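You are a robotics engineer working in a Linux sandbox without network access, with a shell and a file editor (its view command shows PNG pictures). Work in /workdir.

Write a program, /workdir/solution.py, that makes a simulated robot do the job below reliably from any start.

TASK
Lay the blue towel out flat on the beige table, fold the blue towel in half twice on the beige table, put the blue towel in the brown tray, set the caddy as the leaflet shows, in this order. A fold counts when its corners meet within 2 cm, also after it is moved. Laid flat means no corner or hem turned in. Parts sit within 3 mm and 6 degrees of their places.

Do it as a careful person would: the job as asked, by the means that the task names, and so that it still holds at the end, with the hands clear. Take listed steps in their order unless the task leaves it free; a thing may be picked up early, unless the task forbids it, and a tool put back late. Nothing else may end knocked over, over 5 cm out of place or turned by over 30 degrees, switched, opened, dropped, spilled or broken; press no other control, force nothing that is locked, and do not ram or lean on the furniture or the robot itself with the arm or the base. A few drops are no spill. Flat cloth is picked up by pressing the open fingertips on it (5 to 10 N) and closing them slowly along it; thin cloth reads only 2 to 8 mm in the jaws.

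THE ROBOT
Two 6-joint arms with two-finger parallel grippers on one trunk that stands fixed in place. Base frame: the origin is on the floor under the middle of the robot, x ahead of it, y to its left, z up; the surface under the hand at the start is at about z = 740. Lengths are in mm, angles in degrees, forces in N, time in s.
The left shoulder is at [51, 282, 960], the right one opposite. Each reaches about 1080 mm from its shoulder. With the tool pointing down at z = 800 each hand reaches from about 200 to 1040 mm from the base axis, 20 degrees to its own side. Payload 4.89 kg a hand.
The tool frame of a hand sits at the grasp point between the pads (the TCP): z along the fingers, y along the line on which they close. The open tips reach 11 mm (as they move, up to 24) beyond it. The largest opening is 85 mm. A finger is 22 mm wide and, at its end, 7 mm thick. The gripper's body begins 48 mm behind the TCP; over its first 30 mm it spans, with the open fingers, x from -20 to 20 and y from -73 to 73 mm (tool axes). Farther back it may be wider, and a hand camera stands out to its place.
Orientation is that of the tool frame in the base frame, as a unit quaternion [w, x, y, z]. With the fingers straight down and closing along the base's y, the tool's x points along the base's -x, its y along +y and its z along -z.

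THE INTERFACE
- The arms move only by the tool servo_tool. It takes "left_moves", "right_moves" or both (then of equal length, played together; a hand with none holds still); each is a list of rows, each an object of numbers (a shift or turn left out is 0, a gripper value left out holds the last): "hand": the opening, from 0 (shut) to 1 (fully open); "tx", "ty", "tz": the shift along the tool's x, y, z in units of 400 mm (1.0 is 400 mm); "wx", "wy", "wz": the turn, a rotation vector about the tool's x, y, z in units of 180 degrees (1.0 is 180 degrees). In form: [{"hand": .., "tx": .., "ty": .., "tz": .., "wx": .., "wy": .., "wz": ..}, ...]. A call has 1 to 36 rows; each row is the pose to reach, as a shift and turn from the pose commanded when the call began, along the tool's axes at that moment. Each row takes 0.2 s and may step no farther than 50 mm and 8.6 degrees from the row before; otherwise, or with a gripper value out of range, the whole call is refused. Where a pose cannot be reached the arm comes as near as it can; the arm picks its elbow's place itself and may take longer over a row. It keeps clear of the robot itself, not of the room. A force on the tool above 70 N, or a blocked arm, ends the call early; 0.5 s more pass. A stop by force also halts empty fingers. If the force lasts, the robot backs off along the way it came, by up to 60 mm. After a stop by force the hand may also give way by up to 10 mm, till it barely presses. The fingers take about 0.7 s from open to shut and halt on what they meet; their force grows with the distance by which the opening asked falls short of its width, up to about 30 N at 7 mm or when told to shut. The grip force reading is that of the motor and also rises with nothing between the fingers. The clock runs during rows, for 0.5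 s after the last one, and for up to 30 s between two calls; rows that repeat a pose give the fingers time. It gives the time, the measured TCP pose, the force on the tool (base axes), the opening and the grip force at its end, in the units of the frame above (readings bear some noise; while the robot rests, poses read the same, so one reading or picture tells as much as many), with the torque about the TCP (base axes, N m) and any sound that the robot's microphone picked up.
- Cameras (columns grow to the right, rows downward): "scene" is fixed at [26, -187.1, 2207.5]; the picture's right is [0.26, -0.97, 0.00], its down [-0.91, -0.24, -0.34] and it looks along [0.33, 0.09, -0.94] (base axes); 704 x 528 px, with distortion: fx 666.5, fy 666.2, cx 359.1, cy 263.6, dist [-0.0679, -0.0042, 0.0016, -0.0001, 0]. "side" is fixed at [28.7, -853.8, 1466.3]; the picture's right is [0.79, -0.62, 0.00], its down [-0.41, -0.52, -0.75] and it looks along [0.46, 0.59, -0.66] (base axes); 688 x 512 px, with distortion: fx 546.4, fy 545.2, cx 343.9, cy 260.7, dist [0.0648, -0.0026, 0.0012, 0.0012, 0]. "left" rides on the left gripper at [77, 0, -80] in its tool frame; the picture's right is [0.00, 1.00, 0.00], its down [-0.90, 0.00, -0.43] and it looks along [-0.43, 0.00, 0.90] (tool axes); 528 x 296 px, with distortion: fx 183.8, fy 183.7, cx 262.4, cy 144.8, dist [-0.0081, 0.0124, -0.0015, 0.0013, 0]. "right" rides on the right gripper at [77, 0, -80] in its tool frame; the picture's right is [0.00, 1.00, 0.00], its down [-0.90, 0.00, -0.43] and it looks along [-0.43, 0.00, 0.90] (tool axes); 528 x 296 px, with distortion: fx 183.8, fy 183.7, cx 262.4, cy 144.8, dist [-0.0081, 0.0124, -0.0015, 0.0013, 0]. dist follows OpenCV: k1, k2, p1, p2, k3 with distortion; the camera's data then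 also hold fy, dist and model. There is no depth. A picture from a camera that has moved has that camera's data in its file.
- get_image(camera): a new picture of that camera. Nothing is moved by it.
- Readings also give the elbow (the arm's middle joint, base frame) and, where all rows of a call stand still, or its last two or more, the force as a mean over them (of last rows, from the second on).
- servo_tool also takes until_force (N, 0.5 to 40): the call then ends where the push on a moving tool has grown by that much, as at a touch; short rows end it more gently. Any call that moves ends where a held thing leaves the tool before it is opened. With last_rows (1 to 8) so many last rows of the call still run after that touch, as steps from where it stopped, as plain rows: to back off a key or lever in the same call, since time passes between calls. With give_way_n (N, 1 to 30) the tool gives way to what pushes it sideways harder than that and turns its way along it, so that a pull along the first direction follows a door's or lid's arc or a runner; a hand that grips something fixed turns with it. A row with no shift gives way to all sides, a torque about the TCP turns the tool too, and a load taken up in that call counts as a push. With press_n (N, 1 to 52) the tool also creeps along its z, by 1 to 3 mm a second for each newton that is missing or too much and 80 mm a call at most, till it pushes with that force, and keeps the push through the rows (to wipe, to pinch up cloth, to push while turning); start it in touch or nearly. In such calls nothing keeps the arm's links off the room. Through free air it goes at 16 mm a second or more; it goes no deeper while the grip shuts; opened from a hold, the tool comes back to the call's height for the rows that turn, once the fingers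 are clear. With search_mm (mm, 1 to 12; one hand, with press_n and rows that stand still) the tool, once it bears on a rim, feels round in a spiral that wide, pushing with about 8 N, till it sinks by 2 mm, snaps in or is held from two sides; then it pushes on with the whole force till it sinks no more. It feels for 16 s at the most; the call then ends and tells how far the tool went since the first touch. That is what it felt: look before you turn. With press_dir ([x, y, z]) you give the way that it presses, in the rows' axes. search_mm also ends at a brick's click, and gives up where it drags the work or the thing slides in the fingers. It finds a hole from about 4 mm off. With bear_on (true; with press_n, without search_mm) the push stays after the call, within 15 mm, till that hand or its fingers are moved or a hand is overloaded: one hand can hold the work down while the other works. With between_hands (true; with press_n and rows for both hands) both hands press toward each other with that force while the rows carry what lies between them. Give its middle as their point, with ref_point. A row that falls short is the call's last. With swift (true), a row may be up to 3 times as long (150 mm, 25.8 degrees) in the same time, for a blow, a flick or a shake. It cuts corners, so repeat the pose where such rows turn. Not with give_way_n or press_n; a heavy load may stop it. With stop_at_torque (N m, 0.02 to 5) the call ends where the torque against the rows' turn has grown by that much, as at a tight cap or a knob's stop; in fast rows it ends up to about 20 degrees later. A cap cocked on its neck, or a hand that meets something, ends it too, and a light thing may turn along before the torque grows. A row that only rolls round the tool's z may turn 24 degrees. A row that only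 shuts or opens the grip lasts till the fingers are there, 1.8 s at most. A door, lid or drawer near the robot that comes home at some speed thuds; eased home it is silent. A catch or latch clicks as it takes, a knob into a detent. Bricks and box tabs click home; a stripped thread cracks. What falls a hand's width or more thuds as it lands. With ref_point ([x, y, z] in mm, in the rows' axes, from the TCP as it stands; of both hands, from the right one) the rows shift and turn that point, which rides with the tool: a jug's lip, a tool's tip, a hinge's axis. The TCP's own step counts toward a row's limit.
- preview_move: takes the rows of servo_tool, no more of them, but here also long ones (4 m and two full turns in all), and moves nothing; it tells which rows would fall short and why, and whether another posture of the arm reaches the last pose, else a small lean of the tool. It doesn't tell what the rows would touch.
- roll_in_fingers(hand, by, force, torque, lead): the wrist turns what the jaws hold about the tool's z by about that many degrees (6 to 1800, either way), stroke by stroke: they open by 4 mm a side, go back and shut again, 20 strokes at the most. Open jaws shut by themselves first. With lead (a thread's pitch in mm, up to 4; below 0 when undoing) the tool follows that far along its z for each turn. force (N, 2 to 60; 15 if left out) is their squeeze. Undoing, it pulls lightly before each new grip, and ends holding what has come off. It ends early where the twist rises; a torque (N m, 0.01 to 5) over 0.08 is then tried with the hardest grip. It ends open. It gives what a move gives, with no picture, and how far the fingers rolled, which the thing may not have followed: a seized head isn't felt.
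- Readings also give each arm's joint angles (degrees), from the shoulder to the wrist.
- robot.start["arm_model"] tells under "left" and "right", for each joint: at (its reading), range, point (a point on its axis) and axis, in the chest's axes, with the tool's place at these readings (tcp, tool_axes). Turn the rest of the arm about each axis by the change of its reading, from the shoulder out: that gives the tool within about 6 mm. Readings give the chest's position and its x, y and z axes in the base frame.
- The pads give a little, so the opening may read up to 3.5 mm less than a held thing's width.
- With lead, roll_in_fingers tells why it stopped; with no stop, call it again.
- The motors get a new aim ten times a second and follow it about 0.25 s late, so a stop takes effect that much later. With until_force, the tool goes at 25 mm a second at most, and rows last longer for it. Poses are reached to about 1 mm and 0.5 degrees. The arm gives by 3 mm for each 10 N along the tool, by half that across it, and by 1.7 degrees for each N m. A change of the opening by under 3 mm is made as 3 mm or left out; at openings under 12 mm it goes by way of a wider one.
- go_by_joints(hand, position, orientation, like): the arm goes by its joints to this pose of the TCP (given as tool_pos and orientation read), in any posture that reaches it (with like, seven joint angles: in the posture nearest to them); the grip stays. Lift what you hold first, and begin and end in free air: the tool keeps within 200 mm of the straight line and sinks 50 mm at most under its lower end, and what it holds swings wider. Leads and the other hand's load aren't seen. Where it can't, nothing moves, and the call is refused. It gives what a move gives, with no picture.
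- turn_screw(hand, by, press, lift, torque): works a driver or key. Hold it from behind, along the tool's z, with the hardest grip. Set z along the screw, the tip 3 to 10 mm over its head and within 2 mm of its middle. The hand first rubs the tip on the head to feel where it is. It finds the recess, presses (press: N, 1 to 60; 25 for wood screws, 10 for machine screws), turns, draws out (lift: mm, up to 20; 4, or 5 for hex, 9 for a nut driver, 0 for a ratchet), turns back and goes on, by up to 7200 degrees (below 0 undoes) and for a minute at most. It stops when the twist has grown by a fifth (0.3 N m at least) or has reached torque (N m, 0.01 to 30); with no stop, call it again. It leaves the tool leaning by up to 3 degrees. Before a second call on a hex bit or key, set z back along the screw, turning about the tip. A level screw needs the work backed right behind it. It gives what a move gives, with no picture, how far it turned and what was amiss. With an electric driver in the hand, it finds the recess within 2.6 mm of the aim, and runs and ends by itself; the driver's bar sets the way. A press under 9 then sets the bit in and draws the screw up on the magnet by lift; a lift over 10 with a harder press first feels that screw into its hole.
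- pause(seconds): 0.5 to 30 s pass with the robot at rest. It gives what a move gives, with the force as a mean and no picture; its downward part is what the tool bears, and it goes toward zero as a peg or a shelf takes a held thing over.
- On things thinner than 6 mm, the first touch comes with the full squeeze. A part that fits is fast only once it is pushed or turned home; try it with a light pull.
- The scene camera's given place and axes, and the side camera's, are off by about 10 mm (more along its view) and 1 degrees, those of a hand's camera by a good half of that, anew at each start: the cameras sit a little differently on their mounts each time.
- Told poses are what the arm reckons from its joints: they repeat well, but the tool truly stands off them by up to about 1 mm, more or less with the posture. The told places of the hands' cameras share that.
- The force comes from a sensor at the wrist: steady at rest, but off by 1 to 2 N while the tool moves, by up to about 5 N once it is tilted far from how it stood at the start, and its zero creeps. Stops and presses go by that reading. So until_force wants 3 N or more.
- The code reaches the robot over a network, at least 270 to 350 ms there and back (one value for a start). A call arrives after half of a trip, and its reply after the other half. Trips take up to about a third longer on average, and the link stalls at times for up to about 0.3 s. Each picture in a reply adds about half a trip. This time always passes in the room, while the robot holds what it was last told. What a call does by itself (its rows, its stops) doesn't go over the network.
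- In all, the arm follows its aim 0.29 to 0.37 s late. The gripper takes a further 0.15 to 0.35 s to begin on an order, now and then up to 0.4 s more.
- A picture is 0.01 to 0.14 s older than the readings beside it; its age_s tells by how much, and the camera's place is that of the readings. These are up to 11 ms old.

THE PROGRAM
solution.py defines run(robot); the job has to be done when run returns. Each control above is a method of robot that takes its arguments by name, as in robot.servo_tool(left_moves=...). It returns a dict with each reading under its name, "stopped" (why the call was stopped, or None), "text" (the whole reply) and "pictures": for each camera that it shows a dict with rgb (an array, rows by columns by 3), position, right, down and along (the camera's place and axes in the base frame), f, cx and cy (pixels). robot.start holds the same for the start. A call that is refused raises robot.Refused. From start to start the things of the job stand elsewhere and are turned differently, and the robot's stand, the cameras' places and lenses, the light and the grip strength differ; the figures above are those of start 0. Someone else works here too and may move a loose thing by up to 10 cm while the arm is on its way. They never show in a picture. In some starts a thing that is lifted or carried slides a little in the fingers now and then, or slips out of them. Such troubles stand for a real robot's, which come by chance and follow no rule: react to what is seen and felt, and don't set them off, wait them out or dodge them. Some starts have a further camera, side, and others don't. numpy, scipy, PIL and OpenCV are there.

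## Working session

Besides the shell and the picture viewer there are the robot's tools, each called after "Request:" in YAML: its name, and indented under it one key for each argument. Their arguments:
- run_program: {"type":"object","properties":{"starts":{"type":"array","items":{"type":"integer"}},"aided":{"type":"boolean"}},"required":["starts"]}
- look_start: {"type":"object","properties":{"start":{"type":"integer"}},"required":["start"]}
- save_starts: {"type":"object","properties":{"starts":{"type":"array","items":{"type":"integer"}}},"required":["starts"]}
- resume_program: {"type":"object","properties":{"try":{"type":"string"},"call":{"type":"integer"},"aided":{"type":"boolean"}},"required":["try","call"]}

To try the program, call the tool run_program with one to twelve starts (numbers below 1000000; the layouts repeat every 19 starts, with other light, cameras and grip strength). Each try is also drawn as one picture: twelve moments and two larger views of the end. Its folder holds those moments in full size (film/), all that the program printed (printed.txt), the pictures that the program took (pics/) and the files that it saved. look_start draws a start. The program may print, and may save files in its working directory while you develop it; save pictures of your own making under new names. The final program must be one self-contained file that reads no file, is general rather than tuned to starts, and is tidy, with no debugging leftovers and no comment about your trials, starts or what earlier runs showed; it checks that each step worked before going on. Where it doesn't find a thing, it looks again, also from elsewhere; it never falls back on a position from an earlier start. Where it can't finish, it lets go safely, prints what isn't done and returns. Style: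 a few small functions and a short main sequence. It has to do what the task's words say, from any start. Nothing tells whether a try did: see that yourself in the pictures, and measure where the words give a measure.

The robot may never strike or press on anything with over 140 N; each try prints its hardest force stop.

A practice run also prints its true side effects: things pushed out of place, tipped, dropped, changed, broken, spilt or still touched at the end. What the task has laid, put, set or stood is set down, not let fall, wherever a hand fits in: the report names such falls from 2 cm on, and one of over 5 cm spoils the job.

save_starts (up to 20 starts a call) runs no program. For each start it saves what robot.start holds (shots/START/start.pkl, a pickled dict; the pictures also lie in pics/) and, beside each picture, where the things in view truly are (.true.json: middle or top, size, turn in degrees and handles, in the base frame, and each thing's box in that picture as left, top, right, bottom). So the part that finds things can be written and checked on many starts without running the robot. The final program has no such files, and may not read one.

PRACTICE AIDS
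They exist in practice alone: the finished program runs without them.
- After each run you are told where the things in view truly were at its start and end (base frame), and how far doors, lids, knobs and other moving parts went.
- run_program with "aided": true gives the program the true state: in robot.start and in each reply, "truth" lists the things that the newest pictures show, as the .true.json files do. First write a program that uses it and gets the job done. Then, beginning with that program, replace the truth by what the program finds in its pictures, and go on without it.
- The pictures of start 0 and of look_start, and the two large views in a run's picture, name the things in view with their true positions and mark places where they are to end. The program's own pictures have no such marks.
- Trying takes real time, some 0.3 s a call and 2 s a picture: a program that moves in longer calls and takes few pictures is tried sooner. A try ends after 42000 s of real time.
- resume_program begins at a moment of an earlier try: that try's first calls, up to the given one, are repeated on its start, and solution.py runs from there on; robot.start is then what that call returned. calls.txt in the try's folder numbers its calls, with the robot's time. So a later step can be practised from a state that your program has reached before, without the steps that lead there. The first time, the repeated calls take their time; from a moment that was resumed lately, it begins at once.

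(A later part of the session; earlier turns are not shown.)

```bash
cd /workdir && cat src/shapes.py src/parts.py
```

```text
# ---------------------------------------------------------------- rigid things

def ring(length, width, radius, z):
    """A rounded rectangle at height z, its length along x."""
    angles = np.radians(np.arange(4)[:, None] * 90 + np.linspace(0, 90, 9))
    corners = np.array([(1, 1), (-1, 1), (-1, -1), (1, -1)])[:, None] * (length / 2 - radius, width / 2 - radius)
    return lifted((corners + radius * np.stack([np.cos(angles), np.sin(angles)], -1)).reshape(-1, 2), z)


class Shape:
    """A thing's colour and its hull, as rings (length, width, corner radius, height) above its foot."""

    def __init__(self, name, colour, *rings):
        self.name, self.colour = name, colour
        self.points = np.concatenate([ring(*r) for r in rings])
        self.length, self.width, _, self.height = np.max(rings, 0)
        self.round = self.length == self.width


MUG = Shape("mug", "white", (54, 54, 27, 2), (56, 56, 28, 20), (56, 56, 28, 88))
JAR = Shape("bud jar", "teal", (45, 45, 22.5, 2), (48, 48, 24, 40), (48, 48, 24, 70))
LID = Shape("jar lid", "brown", (48, 48, 24, 7), (48, 48, 24, 12.5), (15, 15, 7.5, 29))
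DISH = Shape("soap dish", "white", (85, 55, 17, 4), (88, 58, 19, 22))
SOAP = Shape("soap", "pink", (63, 33, 12, 0), (73, 43, 18, 7), (73, 43, 18, 20), (63, 33, 12, 24))
CADDY = Shape("caddy", "brown", (234, 110, 1, 0), (234, 110, 1, 18))
TRAY = Shape("tray", "brown", (310, 220, 10, 5), (310, 220, 10, 35))
MUG_SEAT, JAR_SEAT, DISH_SEAT = 77.5, 0.0, -77.0
RIM = 100


def posed(points, pose, foot):
    cos, sin = along(pose[2])
    return points @ np.array([[cos, sin, 0], [-sin, cos, 0], [0, 0, 1]]) + at(pose, foot)


def silhouette(view, shape, pose, foot):
    """The points of a shape that make its outline in this view, as far as the view is clear."""
    pixels = view.pixels(posed(shape.points, pose, foot))
    hull = cv2.convexHull(pixels.astype(np.float32), returnPoints=False)[:, 0]
    hull = np.r_[hull, hull[0]]
    run = np.r_[0, np.cumsum(np.linalg.norm(np.diff(pixels[hull], axis=0), axis=1))]
    points = np.stack([np.interp(np.linspace(0, run[-1], RIM, endpoint=False), run, c) for c in shape.points[hull].T], -1)
    return points[sample(view.clear, view.pixels(posed(points, pose, foot))) > 0.99]


def misfit(view, shape, points, pose, foot):
    """By how many pixels these outline points miss the edge of the thing's colour; pose[3] allows for blur."""
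    return sample(view.edges(shape.colour), view.pixels(posed(points, pose, foot))) - pose[3]


def best_fit(residuals_for, values):
    """Robust least squares from coarse to fine; the outlines are renewed for each round."""
    for scale in (4.0, 1.5, 0.7):
        values = optimize.least_squares(residuals_for(values), values, loss="cauchy", f_scale=scale, max_nfev=25, xtol=1e-5).x
    return values


def fit(view, shape, guess, foot):
    """The pose (x, y, turn) near the guess that suits the picture best, and the blur that goes with it."""
    def residuals_for(start):
        points = silhouette(view, shape, start, foot)
        return lambda pose: np.r_[(pose - [*start[:3], 0]) * (0.02, 0.02, 0.02, 0.8), misfit(view, shape, points, pose, foot)]
    return best_fit(residuals_for, np.array([*guess[:3], 0.0]))


def agreement(view, shape, pose, foot):
    """The share of the thing's outline that the view bears out."""
    gaps = misfit(view, shape, silhouette(view, shape, pose, foot), pose, foot)
    inside = covered(view, shape, pose, foot) * view.clear > 0
    likely = abs(pose[3]) < 2.5 and np.sum(view.masks[shape.colour] & inside) > 0.25 * inside.sum()
    return np.sum(np.abs(gaps) < 1.2) / RIM * likely


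def covered(view, shape, pose, foot):
    """The pixels that a thing would cover."""
    hull = cv2.convexHull(view.pixels(posed(shape.points, pose, foot)).round().astype(np.int32))
    return cv2.fillConvexPoly(np.zeros(view.clear.shape, np.uint8), hull, 1)


def blobs(view, shape, foot):
    """Rough poses of the patches that have the thing's colour and about its size."""
    labels = ndimage.label(view.edges(shape.colour) < -1)[0]
    for label in np.flatnonzero(np.bincount(labels.ravel())[1:] > 30) + 1:
        pixels = np.argwhere(labels == label)[:, ::-1]
        middle, sides, turn = cv2.minAreaRect(view.on_level(pixels, foot + shape.height / 2).astype(np.float32))
        guess = np.array([*middle, turn + 90 * (sides[0] < sides[1])])
        if 0.4 < len(pixels) / (covered(view, shape, guess, foot).sum() + 1) < 1.6:
            yield guess


def spot(views, shape, near, within, foot=TABLE_Z, least=0.65):
    """Search views for a thing near a pose. Returns its pose, or None."""
    poses = [fit(view, shape, guess, foot) for view in views for guess in [near, *blobs(view, shape, foot)]
             if size(guess[:2] - near[:2]) < within]
    shares = [sorted(agreement(view, shape, pose, foot) for view in views)[-3:] for pose in poses]
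    best = np.argmax(np.sum(shares, 1))
    spot.share = shares[best]
    if max(shares[best]) < least:
        return None
    return at(poses[best], near[2] + wrap(poses[best][2] - near[2], 180))


def is_gone(view, shape, pose, foot):
    """Whether bare table shows where the thing should be."""
    inside = cv2.erode(covered(view, shape, pose, foot), np.ones((5, 5))) * view.clear > 0
    return np.sum(inside & view.masks["beige"]) > 0.2 * inside.sum()


def facing_the_mug(view, caddy):
    """The caddy's pose with its x toward the mug's recess: the rims of the recesses are dark."""
    def rim_light(pose):
        rim = ring(DISH.width, DISH.length, 19, CADDY.height) + (DISH_SEAT, 0, 0)
        light = view.rgb.mean(-1)
        return np.mean(sample(ndimage.grey_opening(-light, 9) + light, view.pixels(posed(rim, pose, TABLE_Z))))
    return min((caddy, caddy + (0, 0, 180)), key=rim_light)


def mount_error(views, shape, guess):
    """How a hand camera truly sits: the shift and turn with which all its views agree on a thing. None if they don't."""
    def residuals_for(start):
        rims = [silhouette(view.mounted(start[:6]), shape, start[6:], TABLE_Z) for view in views]
        return lambda x: np.concatenate([x[:6] / (6, 6, 6, 0.6, 0.6, 0.6), (x - start) * 0.02] + [
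            misfit(view.mounted(x[:6]), shape, rim, x[6:], TABLE_Z) for view, rim in zip(views, rims)])
    values = best_fit(residuals_for, np.r_[np.zeros(6), guess, 0])
    mount_error.info = np.mean(np.abs(residuals_for(values)(values)) < 1), values[9]
    return values[:6] if np.mean(np.abs(residuals_for(values)(values)) < 1) > 0.8 else None


# ---------------------------------------------------------------- the caddy's parts

# span: what the jaws close on; tips: the fingertips' height above the foot; turn: the hand's yaw from the part's
# length; side: how far to the hand's left the part's middle lies; play: how much wider the jaws open.
Grip = namedtuple("Grip", "span tips turn side play")
GRIPS = {MUG: Grip(56, 48, 0, 0, 20), JAR: Grip(48, 34, 0, 0, 20), LID: Grip(15, 15, 0, 0, 20),
         DISH: Grip(4, 13, 0, 27, 20), SOAP: Grip(73, 13, 90, 0, 12)}
SEAT_DEPTH = 10.0


def hand_place(shape, pose, yaw):
    return pose[:2] - across(along(yaw)) * GRIPS[shape].side


def hand_height(shape, foot):
    return foot + GRIPS[shape].tips + tip_reach(GRIPS[shape].span)


def relief(room, without):
    """A chart of the table's left side, and how high things stand at and close around its places."""
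    chart = Chart(room.post("left"), 600, 3.0)
    heights = np.full(chart.grid.shape[:2], TABLE_Z)
    for shape in {CADDY, *PARTS} - {without}:
        outline = cv2.convexHull(chart.cell(footprint(room, shape))[:, ::-1].round().astype(np.int32))
        heights = np.maximum(heights, cv2.fillConvexPoly(np.zeros_like(heights), outline, room.feet[shape] + shape.height))
    return chart, ndimage.grey_dilation(heights, 5)


def hand_points(shape, play):
    """The underside of fingers and knuckles, from the foot of the part between them."""
    grip = GRIPS[shape]
    jaw = (grip.span + play) / 2
    return np.concatenate([lifted(np.mgrid[-x:x:5j, -y:y:15j].reshape(2, -1).T - (0, grip.side), z)
                           for x, y, z in ((11, jaw + 8, grip.tips), (20, jaw + 33, grip.tips + 25))])


def best_yaw(room, shape, wish):
    """A yaw that suits the part, leaves the fingers room and is near the wished one."""
    pose, (chart, heights) = room.poses[shape], relief(room, shape)
    yaws = np.arange(-90, 91, 15) if shape.round else wrap(pose[2] + GRIPS[shape].turn + np.array([0, 180]))

    def cost(yaw):
        points = posed(hand_points(shape, GRIPS[shape].play), at(pose, yaw), room.feet[shape])
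        return np.sum(chart.read(heights, points) > points[:, 2]) + abs(yaw - wish) / 100
    return min((yaw for yaw in yaws if abs(yaw) <= 120), key=cost)


def pick(room, shape, wish):
    """Take a part with the left hand."""
    rig, grip = room.rig, GRIPS[shape]
    for _ in range(5):
        yaw = best_yaw(room, shape, wish)
        pose, foot = room.locate("left", shape, yaw, room.feet[shape] + shape.height + 80), room.feet[shape]
        yaw = best_yaw(room, shape, yaw)
        place = hand_place(shape, pose, yaw)
        rig.go("left", at(place, foot + shape.height + 32), yaw, np.zeros(2), grip.span + grip.play, hold=1)
        if is_gone(room.look("left"), shape, pose, foot):
            continue
        if not rig.go("left", at(place, hand_height(shape, foot)), until_force=6):
            rig.go("left", width=grip.span + 4, jaw_speed=50)
            rig.go("left", width=max(grip.span - 12, 0))
            say(rig, "grip " + shape.name, ["left"])
            if holds(rig, shape):
                return
            rig.go("left", width=grip.span + grip.play)
        say(rig, "nogrip %.1f" % hand_height(shape, foot), ["left"])
        rig.go("left", at(place, foot + shape.height + 80))
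    raise Trouble(f"the {shape.name} could not be gripped")


def holds(rig, shape):
    return max(GRIPS[shape].span - 6, 1.5) < rig.width("left") < GRIPS[shape].span + 4


def low_way(room, shape, start, end):
    """The way between two poses (x, y, yaw) that keeps a part lowest, as poses and heights of its foot."""
    chart, heights = relief(room, shape)
    body = lifted(posed(shape.points, (0, 0, GRIPS[shape].turn), 0)[:, :2], 0)
    bulk, ways = np.r_[body, body / 2, hand_points(shape, 0)], []
    for shift in itertools.product(range(-120, 121, 30), repeat=2):
        via = (start + end) / 2 + at(shift, 0)
        over_table = np.all(via[:2] > room.table[0] + 50) and np.all(via[:2] < (room.poses[CADDY][0] + 30, room.table[1, 1] - 50))
        if not any(shift) or over_table and via[1] > min(start[1], end[1]) and 330 < distance("left", via) < 880:
            poses = np.r_[np.linspace(start, via, 12, endpoint=False), np.linspace(via, end, 13)]
            points = np.array([posed(bulk, pose, 0) for pose in poses])
            feet = ndimage.maximum_filter1d((chart.read(heights, points) - points[..., 2]).max(1), 3) + 10
            ways.append((np.sum((feet - TABLE_Z) ** 2) * (size((via - start)[:2]) + size((end - via)[:2])), poses, feet))
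    return min(ways, key=lambda way: way[0])[1:]


def carry(room, shape, target, yaw):
    """Bring the held part over its target. Returns whether it arrived there in the hand."""
    rig = room.rig
    poses, feet = low_way(room, shape, held_pose(rig, shape), at(target, yaw))
    path = [Pose(at(hand_place(shape, pose, pose[2]), hand_height(shape, foot)), pose[2]) for pose, foot in zip(poses, feet)]
    print("CARRY", shape.name, poses[12], (feet - TABLE_Z).round())
    return not rig.move({"left": path}, speed=120, hold=1) and holds(rig, shape)


def held_pose(rig, shape):
    """Where the part in the left hand is, and the hand's yaw."""
    aim = rig.aim["left"]
    return at(aim.pos[:2] + across(along(aim.yaw)) * GRIPS[shape].side, aim.yaw)


def lower(room, shape, foot):
    """Lower the held part till it touches. Returns by how much its foot then stands above this height."""
    rig = room.rig
    rest = at(rig.aim["left"].pos, hand_height(shape, foot))
    rig.go("left", at(rest, min(rest[2] + 24, rig.aim["left"].pos[2])), speed=120)
    rig.go("left", rest - UP * 6, speed=20, until_force=4)
    say(rig, "down %.1f" % (rig.position("left")[2] - rest[2]), ["left"])
    return rig.position("left")[2] - rest[2]


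def insert(room, shape, foot):
    """Lower the held part into its seat, and feel for that if it stops on the rim. Returns whether it is in."""
    rig, gap = room.rig, lower(room, shape, foot)
    if 3.5 < gap < SEAT_DEPTH + 4 and shape is not SOAP:
        rig.go("left", hold=2, press_n=8, search_mm=5)
        gap = rig.position("left")[2] - hand_height(shape, foot)
        say(rig, "sought %.1f" % gap, ["left"])
        print(rig.state["text"].split("\n")[0][:300])
    return abs(gap) < 3.5


def release(room, shape, pose, foot):
    rig = room.rig
    rig.go("left", width=min(GRIPS[shape].span + 12, OPEN), jaw_speed=60, hold=1)
    rig.go("left", at(rig.aim["left"].pos, max(foot + shape.height + 80, rig.aim["left"].pos[2])), speed=150)
    room.poses[shape], room.feet[shape] = pose, foot


def set_down(room, shape, pose, yaw):
    """Stand the held part on the table; if it has left the hand, note where that was."""
    if holds(room.rig, shape) and carry(room, shape, pose, yaw):
        lower(room, shape, TABLE_Z)
    release(room, shape, at(held_pose(room.rig, shape), pose[2]), TABLE_Z)


def zone_border(room, shape):
    """The least y at which a part is out of the way of the towel and of the hands that work on it."""
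    return room.zone[1] + (355 if shape.height > 40 else 325)


def parking_place(room, shape):
    """The roomiest spot of bare table beyond the towel's zone that the left arm reaches well."""
    view = next(room.overviews("left"))
    chart = Chart(room.post("left"), 400, 5.0)
    bare = view.plan(view.masks["beige"], chart, TABLE_Z) > 0.5
    x, y = np.moveaxis(chart.grid, -1, 0)
    gaps = ndimage.distance_transform_edt(bare | (y < zone_border(room, shape) - 20)) * chart.step
    reach = np.linalg.norm(chart.grid - ARM_BASE["left"], axis=-1)
    fits = (y > zone_border(room, shape) + 10 + shape.length / 2) & (x < footprint(room, CADDY)[:, 0].max()) & (reach > 310) & (reach < 850)
    merit = np.where(fits, np.minimum(gaps, 75) - np.linalg.norm(chart.grid - room.poses[shape][:2], axis=-1) / 100, 0)
    if merit.max() < shape.length / 2:
        raise Trouble(f"there is no room to put the {shape.name} aside")
    return chart.place(np.unravel_index(merit.argmax(), merit.shape))


def clear_the_zone(room):
    """Put the parts that stand in the towel's way aside."""
    for shape in PARTS * 3:
        if footprint(room, shape)[:, 1].min() < zone_border(room, shape):
            place = parking_place(room, shape)
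            pick(room, shape, 0)
            set_down(room, shape, at(place, room.poses[shape][2]), room.rig.aim["left"].yaw)


def seat(room, shape):
    """Where the leaflet puts a part: its pose, the height of its foot, and the yaw of the hand that sets it."""
    caddy, floor = room.poses[CADDY], TABLE_Z + CADDY.height - SEAT_DEPTH
    yaw = wrap(caddy[2])
    offset = {MUG: MUG_SEAT, JAR: JAR_SEAT, LID: JAR_SEAT, DISH: DISH_SEAT, SOAP: DISH_SEAT}[shape]
    foot = floor + {LID: JAR.height - 7, SOAP: 12}.get(shape, 0)
    return at(caddy[:2] + along(yaw) * offset, yaw - 90), foot, yaw - 90 * (shape is DISH)


def caddy_stands(room):
    """Whether the caddy's long sides are still where they were last seen."""
    view, old = room.look("left"), room.poses[CADDY]
    new = fit(view, CADDY, old, TABLE_Z)
    print("HOVER", new[:3] - old, agreement(view, CADDY, new, TABLE_Z))
    return agreement(view, CADDY, new, TABLE_Z) > 0.2 and abs((new[:2] - old[:2]) @ across(along(old[2]))) < 3 and abs(new[2] - old[2]) < 2


def is_seated(room, shape):
    """Look at the caddy, and tell whether the part sits in its place."""
    room.locate("left", CADDY, 0, 940)
    target, foot, _ = seat(room, shape)
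    view = room.look_from("left", target, 940, 0)
    if shape is LID:
        print("SET lid", np.mean(view.masks["brown"][covered(view, LID, target, foot) > 0]))
        return np.mean(view.masks["brown"][covered(view, LID, target, foot) > 0]) > 0.8
    pose = spot([view], shape, target, 20, foot)
    print("SET", shape.name, "off", pose is not None and (pose - target).round(1), spot.share, "target", target.round(1), truth(room.rig, TRUE[shape.name]), truth(room.rig, TRUE["caddy"]))
    return pose is not None and size((pose - target)[:2]) < 3 and (shape.round or abs(pose[2] - target[2]) < 5)


def set_part(room, shape):
    """Put a part in its place in the caddy; if it doesn't go in, stand it back and take it anew."""
    for _ in range(6):
        target, foot, yaw = seat(room, shape)
        pick(room, shape, yaw)
        origin, origin_yaw = room.poses[shape], room.rig.aim["left"].yaw
        if carry(room, shape, target, yaw) and caddy_stands(room) and insert(room, shape, foot):
            release(room, shape, target, foot)
        else:
            set_down(room, shape, origin, origin_yaw)
        if is_seated(room, shape):
            room.poses[shape], room.feet[shape], _ = seat(room, shape)
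            return
    raise Trouble(f"the {shape.name} could not be set in its place")
```

```bash
cd /workdir && cat lg.sh tl.sh show.py labc.py mkresume.py moved.py mk.sh; ls runs | tail -30; cat exp/states.py | head -30 | cut -c1-300
```

```text
#!/bin/bash
# lg.sh RUNGLOB REGEX
for d in /workdir/runs/$1; do echo "== ${d##*/}"; grep -E "$2" $d/log.txt | sed -E 's/stop: stopped in row[^|]*/S /; s/stop: None//; s/\.0([],])/\1/g' | cut -c1-${3:-170}; done
#!/bin/bash
./lg.sh "$1" "${2:-seetowel|FLAT|HEM|TIP|TRAIL|^shut|^again|^taut|WHY|TROUBLE|OBLONG|IN TRAY|nogrip|taut (side|scene)}" 300 | sed -E 's/np.float64//g; s/array//g; s/Tip\(place=//g; s/inward=//g; s/share=//g; s/ +/ /g; s/\(\[/[/g; s/\]\)/]/g; s/(\.[0-9][0-9])[0-9]+/\1/g; s/ F \[[^]]*\]//g' | cut -c1-${3:-170}
import sys,glob,pickle,cv2,numpy as np
# usage: show.py RUNGLOB cam1,cam2 [n1,n2..|tag1,tag2|-] cols width
runs=sorted(r for g in sys.argv[1].split(',') for r in glob.glob(f'/workdir/runs/{g}'))
cams=sys.argv[2].split(',')
sel=sys.argv[3].split(',') if len(sys.argv)>3 and sys.argv[3]!='-' else None
cols=int(sys.argv[4]) if len(sys.argv)>4 else 2
W=int(sys.argv[5]) if len(sys.argv)>5 else 528
ims=[]
for run in runs:
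  for f in sorted(glob.glob(run+'/s[0-9]*.pkl')):
    name=f.split('/')[-1][:-4]; n=int(name[1:4])
    if sel and str(n) not in sel and name[5:] not in sel: continue
    d=pickle.load(open(f,'rb'))
    for c in cams:
        if c in d['pics']:
            im=d['pics'][c]['rgb'][:,:,::-1].copy()
            im=cv2.resize(im,(W,int(im.shape[0]*W/im.shape[1])),interpolation=cv2.INTER_AREA if W<im.shape[1] else cv2.INTER_CUBIC)
            cv2.putText(im,run.split('start')[-1]+' '+name+' '+c,(4,14),0,0.5,(0,255,255),1); ims.append(im)
rows=[]
for k in range(0,len(ims),cols):
    r=ims[k:k+cols]; H=max(i.shape[0] for i in r)
    r=[np.pad(i,((0,H-i.shape[0]),(0,0),(0,0))) for i in r]
    r=np.hstack(r); rows.append(np.pad(r,((0,0),(0,W*cols-r.shape[1]),(0,0))))
cv2.imwrite('/workdir/v/a.png',np.vstack(rows))
from lab import *
import types
for f in ('room','parts','cloth'): exec(open('/workdir/src/%s.py'%f).read())
def cloth_of(run,n,z=744):
    v=snap(run,n); room=types.SimpleNamespace(zone=v.s['zone'],table=v.s['table']); c=Cloth(room,v,z)
    t=v.s['state'].get('truth'); t=t.get('things',t) if isinstance(t,dict) else t
    c.truth=next((a for a in t or [] if a['name']=='blue towel'),None)
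    return c
def plan_rgb(c,zoom=2,pad=15):
    im=np.dstack([c.view.plan(c.view.rgb[...,k].astype(np.float32),c.chart,c.z) for k in range(3)])
    lo=np.maximum(c.chart.cell(c.points.min(0)).astype(int)-pad,0); hi=c.chart.cell(c.points.max(0)).astype(int)+pad
    im=im[lo[0]:hi[0],lo[1]:hi[1]]; im=np.clip(im*200/np.percentile(im,90),0,255).astype(np.uint8)
    im=cv2.resize(im,None,fx=zoom,fy=zoom,interpolation=cv2.INTER_CUBIC)
    def px(p): q=(c.chart.cell(p)-lo+0.5)*zoom; return (int(q[1]),int(q[0]))
    return im,px
# mkresume.py RUN:TIME ... -> exp/states.py with the room's knowledge at these moments
import sys,glob,pickle,numpy as np
out={}
for a in sys.argv[1:]:
    run,t=a.split(':'); t=float(t); d={'mounts':{}}
    for f in sorted(glob.glob(f'runs/{run}/s[0-9]*.pkl')):
        s=pickle.load(open(f,'rb'))
        if s['state']['time']>t+0.05: break
        if 'mount' in s:
            d['mounts'][list(s['pics'])[0]]=s['mount'].tolist()
            if s['zone'] is not None: d.update(zone=s['zone'].tolist(),table=s['table'].tolist(),poses={k:(np.asarray(p).tolist(),float(z)) for k,(p,z) in s['poses'].items()})
    out[t]=d
open('exp/states.py','w').write('\n\nSTATES = %r\n'%out+'''
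def restore(robot):
    room = Room(robot)
    t = min(STATES, key=lambda t: abs(t - robot.start["time"]))
    d = STATES[t]
    room.mounts = {h: np.array(m) for h, m in d["mounts"].items()}
    room.zone, room.table = np.array(d["zone"]), np.array(d["table"])
    for shape in (CADDY, TRAY, *PARTS):
        room.poses[shape], room.feet[shape] = np.array(d["poses"][shape.name][0]), d["poses"][shape.name][1]
    return room, t
''')
from lab import *
def things(st):
    t=st.get('truth'); t=t.get('things',t) if isinstance(t,dict) else t
    return {a['name']:a for a in t or []}
for run in sorted(r for g in sys.argv[1].split(',') for r in glob.glob('runs/'+g)):
    k=int(run.split('start')[1]); last={n:(np.array(a['centre']),a.get('yaw',0)) for n,a in TR[k%19].items() if 'centre' in a}
    print('==',run)
    for f in sorted(glob.glob(run+'/s[0-9]*.pkl')):
        s=pickle.load(open(f,'rb'))
        for n,a in things(s['state']).items():
            if n=='blue towel' or 'centre' not in a: continue
            c=np.array(a['centre'])
            if n in last and size(c-last[n][0])>4: print('  ',f.split('/')[-1][1:-4],'t=%.0f'%s['state']['time'],n,(c-last[n][0]).round(),a.get('yaw',0)-last[n][1])
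            if n not in last or size(c-last[n][0])>4: last[n]=(c,a.get('yaw',0))
#!/bin/bash
cat "$@" > /workdir/solution.py && python3 -m py_compile /workdir/solution.py && wc -l /workdir/solution.py
009_start8
009_start9
010_start14
010_start17
010_start18
011_start14
011_start17
011_start18
011_start5
012_start10
012_start12
012_start2
012_start4
012_start7
012_start8
013_start21
013_start23
013_start26
013_start27
013_start29
013_start31
014_start27
015_start29
016_start23
017_start27
018_start29
019_start23
020_start29
021_start29
022_start29


STATES = {306.7: {'mounts': {'right': [5.937097054509427, -2.7638997278136186, -6.357309922448961, -0.5085649456189374, 0.11164159997037958, -0.35844680317093863], 'left': [0.08823558095662042, 7.8008322877500165, -4.121553722002775, 0.17164930883041116, 0.01882655461027431, -0.2770770523104464]}, '

def restore(robot):
    room = Room(robot)
    t = min(STATES, key=lambda t: abs(t - robot.start["time"]))
    d = STATES[t]
    room.mounts = {h: np.array(m) for h, m in d["mounts"].items()}
    room.zone, room.table = np.array(d["zone"]), np.array(d["table"])
    for shape in (CADDY, TRAY, *PARTS):
        room.poses[shape], room.feet[shape] = np.array(d["poses"][shape.name][0]), d["poses"][shape.name][1]
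    return room, t
```

```bash
cd /workdir && ./lg.sh 022_start29 "." 230 | head -70; python3 show.py 022_start29 left,right,side,scene - 4 400; cat lab.py
```

```text
== 022_start29
LOOK 1 seetowel right t=243.9 ('(374,127,743) (638,116,749) (637,-322,743) (369,-330,745)', 0.98)
CORNERS [[370, -331], [372, 129], [644, -325], [648, 127]]
LOOK 2 pinch left t=248.4
touch 0.6 t=253.8 S | l [627.3, 91, 762.2] F [0.6, 0.9, 2.4] w 54.3 g 0.1
shut t=257.7  | l [608.6, 91.6, 777.9] F [0.9, -0.1, -0.1] w 4.8 g 26.3
PEEK 3 shut left t=257.7 ('(374,127,743) (609,116,762) (637,-322,743) (368,-330,745)', 0.97)
LOOK 4 pinch right t=262.0
touch 0.9 t=266.7 S | r [630.3, -293.6, 762.5] F [0.4, 1, 2.2] w 54.3 g 0.3
shut t=271.1  | r [612.6, -293.4, 777.7] F [0.3, 0.7, -0.2] w 2.8 g 43.2
PEEK 5 shut right t=271.1 ('(373,127,743) (609,116,762) (614,-308,787) (377,-331,745)', 0.95)
LOOK 6 shortfall left t=275.7
WIDTH left [-131.9   -3.4] ('(373,126,743) (416,125,767) (418,-321,794) (376,-331,745)', 0.5)
LOOK 7 shortfall right t=275.7
WIDTH right [-98.4  -6.4] ('(373,126,743) (416,125,767) (418,-321,794) (376,-331,745)', 0.5)
GAPS {'left': np.float64(-19.60675827038301), 'right': np.float64(-94.3429394824451)}
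LOOK 8 shortfall left t=280.1
WIDTH left [-140.   -6.] ('(377,126,743) (437,125,767) (444,-321,793) (375,-331,745)', 0.52)
LOOK 9 shortfall right t=280.1
WIDTH right [-62.5  -4.4] ('(377,126,743) (437,125,767) (444,-321,793) (375,-331,745)', 0.52)
GAPS {'left': np.float64(-8.609616247433678), 'right': np.float64(-163.42895822419217)}
LOOK 10 shortfall left t=284.5
WIDTH left [-145.9   -6. ] ('(376,126,743) (446,125,767) (469,-320,793) (375,-331,745)', 0.56)
LOOK 11 shortfall right t=284.5
WIDTH right [-137.9   -4.5] ('(376,126,743) (446,125,767) (469,-320,793) (375,-331,745)', 0.56)
GAPS {'left': np.float64(3.579613604215865), 'right': np.float64(-9.74186036961055)}
PEEK 12 pinned right t=287.2 ('(382,124,743) (446,108,758) (471,-320,783) (370,-327,745)', 0.55)
pinned t=287.2  | l [447.8, 84, 773.6] F [0.9, 1.9, 2.8] w 4.8 g 26.2 | r [468.3, -305.4, 773.3] F [0.3, 0.4, 3.2] w 2.8 g 42.9
PEEK 13 opened right t=290.6 ('(380,123,743) (399,108,757) (400,-328,752) (368,-327,745)', 0.56)
LOOK 14 seetowel right t=301.2 ('(379,123,743) (399,110,756) (400,-328,752) (367,-327,745)', 0.56)
OBLONG? [161.2 472. ] 0.936 [[370, -330], [378, 123], [524, -337], [526, 131]]
LOOK 15 pinch right t=304.4
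touch 1.0 t=308.9 S | r [418.9, 110.9, 762.8] F [0.2, 1.1, 1.7] w 61.6 g 1.0
shut t=313.0  | r [418.2, 93.3, 778.8] F [1.9, 1.8, -0.1] w 6.4 g 28.8
PEEK 16 shut right t=313.0 ('(386,100,753) (400,94,786) (400,-328,752) (367,-327,745)', 0.55)
LOOK 17 foldacross right t=319.5
GOAL [ 366.5 -322.2] [ -3.9 -20.9] ('(383,-231,769) (398,-237,801) (399,-320,752) (366,-319,745)', 0.3)
LOOK 18 foldacross right t=324.1
GOAL [ 366.5 -321.4] [1.5 9.1] ('(377,-260,768) (392,-266,800) (399,-319,752) (366,-319,745)', 0.27)
LOOK 19 foldacross right t=328.5
GOAL [ 366.6 -320.1] [-0.5 -2.4] ('(379,-247,769) (394,-253,801) (397,-317,753) (365,-316,746)', 0.27)
PEEK 20 pinned right t=330.5 ('(381,-247,759) (395,-253,790) (397,-317,752) (364,-316,745)', 0.27)
pinned t=330.5  | r [413.9, -254.1, 782.5] F [1, 1.9, 2.7] w 6.4 g 29.1
PEEK 21 opened right t=333.7 ('(374,-255,758) (380,-265,783) (396,-322,751) (362,-321,745)', 0.28)
LOOK 22 seetowel right t=338.1 ('(356,-329,753) (385,-350,743) (396,-322,748) (362,-321,744)', 0.31)
OBLONG? [164. 258.] 0.904 [[358, -349], [360, -101], [518, -356], [514, -111]]
LOOK 23 locate right t=341.5
TROUBLE there is no room for the fingers at the towel's edge
import pickle,glob,sys,json,time
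exec(open('/workdir/src/base.py').read()); exec(open('/workdir/src/view.py').read()); exec(open('/workdir/src/shapes.py').read())
TR=pickle.load(open('/workdir/truth.pkl','rb'))
def snaps(run,tag=None):
    out=[]
    for f in sorted(glob.glob(f'/workdir/runs/{run}/s[0-9]*.pkl')):
        if tag is None or f.split('/')[-1][5:-4] in tag.split(','): out.append(pickle.load(open(f,'rb')))
    return out
def views(run,tag,cam): return [View(s["pics"][cam],s["state"][cam+"_gripper_width"] if cam in HANDS else None).mounted(s.get("mount",np.zeros(6))) for s in snaps(run,tag) if cam in s['pics']]
def tile(ims,cols,name='a'):
    H=max(i.shape[0] for i in ims); W=max(i.shape[1] for i in ims)
    ims=[i if i.ndim==3 else np.dstack([i]*3) for i in ims]
    ims=[np.pad(i,((0,H-i.shape[0]),(0,W-i.shape[1]),(0,0))) for i in ims]
    while len(ims)%cols: ims.append(np.zeros_like(ims[0]))
    cv2.imwrite(f'/workdir/v/{name}.png',np.vstack([np.hstack(ims[k:k+cols]) for k in range(0,len(ims),cols)])[:,:,::-1])
S9=[1,4,5,8,9,12,14,15,16,18]
np.set_printoptions(precision=2,suppress=True,linewidth=200)
COL={'beige':(200,180,120),'white':(255,255,255),'teal':(0,200,150),'brown':(130,60,0),'pink':(255,100,200),'blue':(0,60,255)}
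def painted(v):
    o=np.zeros_like(v.rgb)
    for n,c in COL.items(): o[v.masks[n]]=c
    return o

NM={'mug':('tooth mug',MUG),'jar':('bud jar',JAR),'lid':('jar lid',LID),'dish':('guest soap dish',DISH),'soap':('pink guest soap',SOAP),'caddy':('basin caddy',CADDY),'tray':('towel tray',TRAY)}
def true_pose(k,tag):
    t=TR[k][NM[tag][0]]; return np.array([*t['centre'][:2],t['yaw']+(90 if tag in('dish','soap','tray') else 0)])
def snap(run,n):
    s=pickle.load(open(glob.glob(f'/workdir/runs/{run}/s%03d_*.pkl'%n)[0],'rb')); cam=list(s['pics'])[0]
    v=View(s["pics"][cam],s["state"][cam+"_gripper_width"] if cam in HANDS else None).mounted(s.get('mount',np.zeros(6))); v.s=s; return v
```

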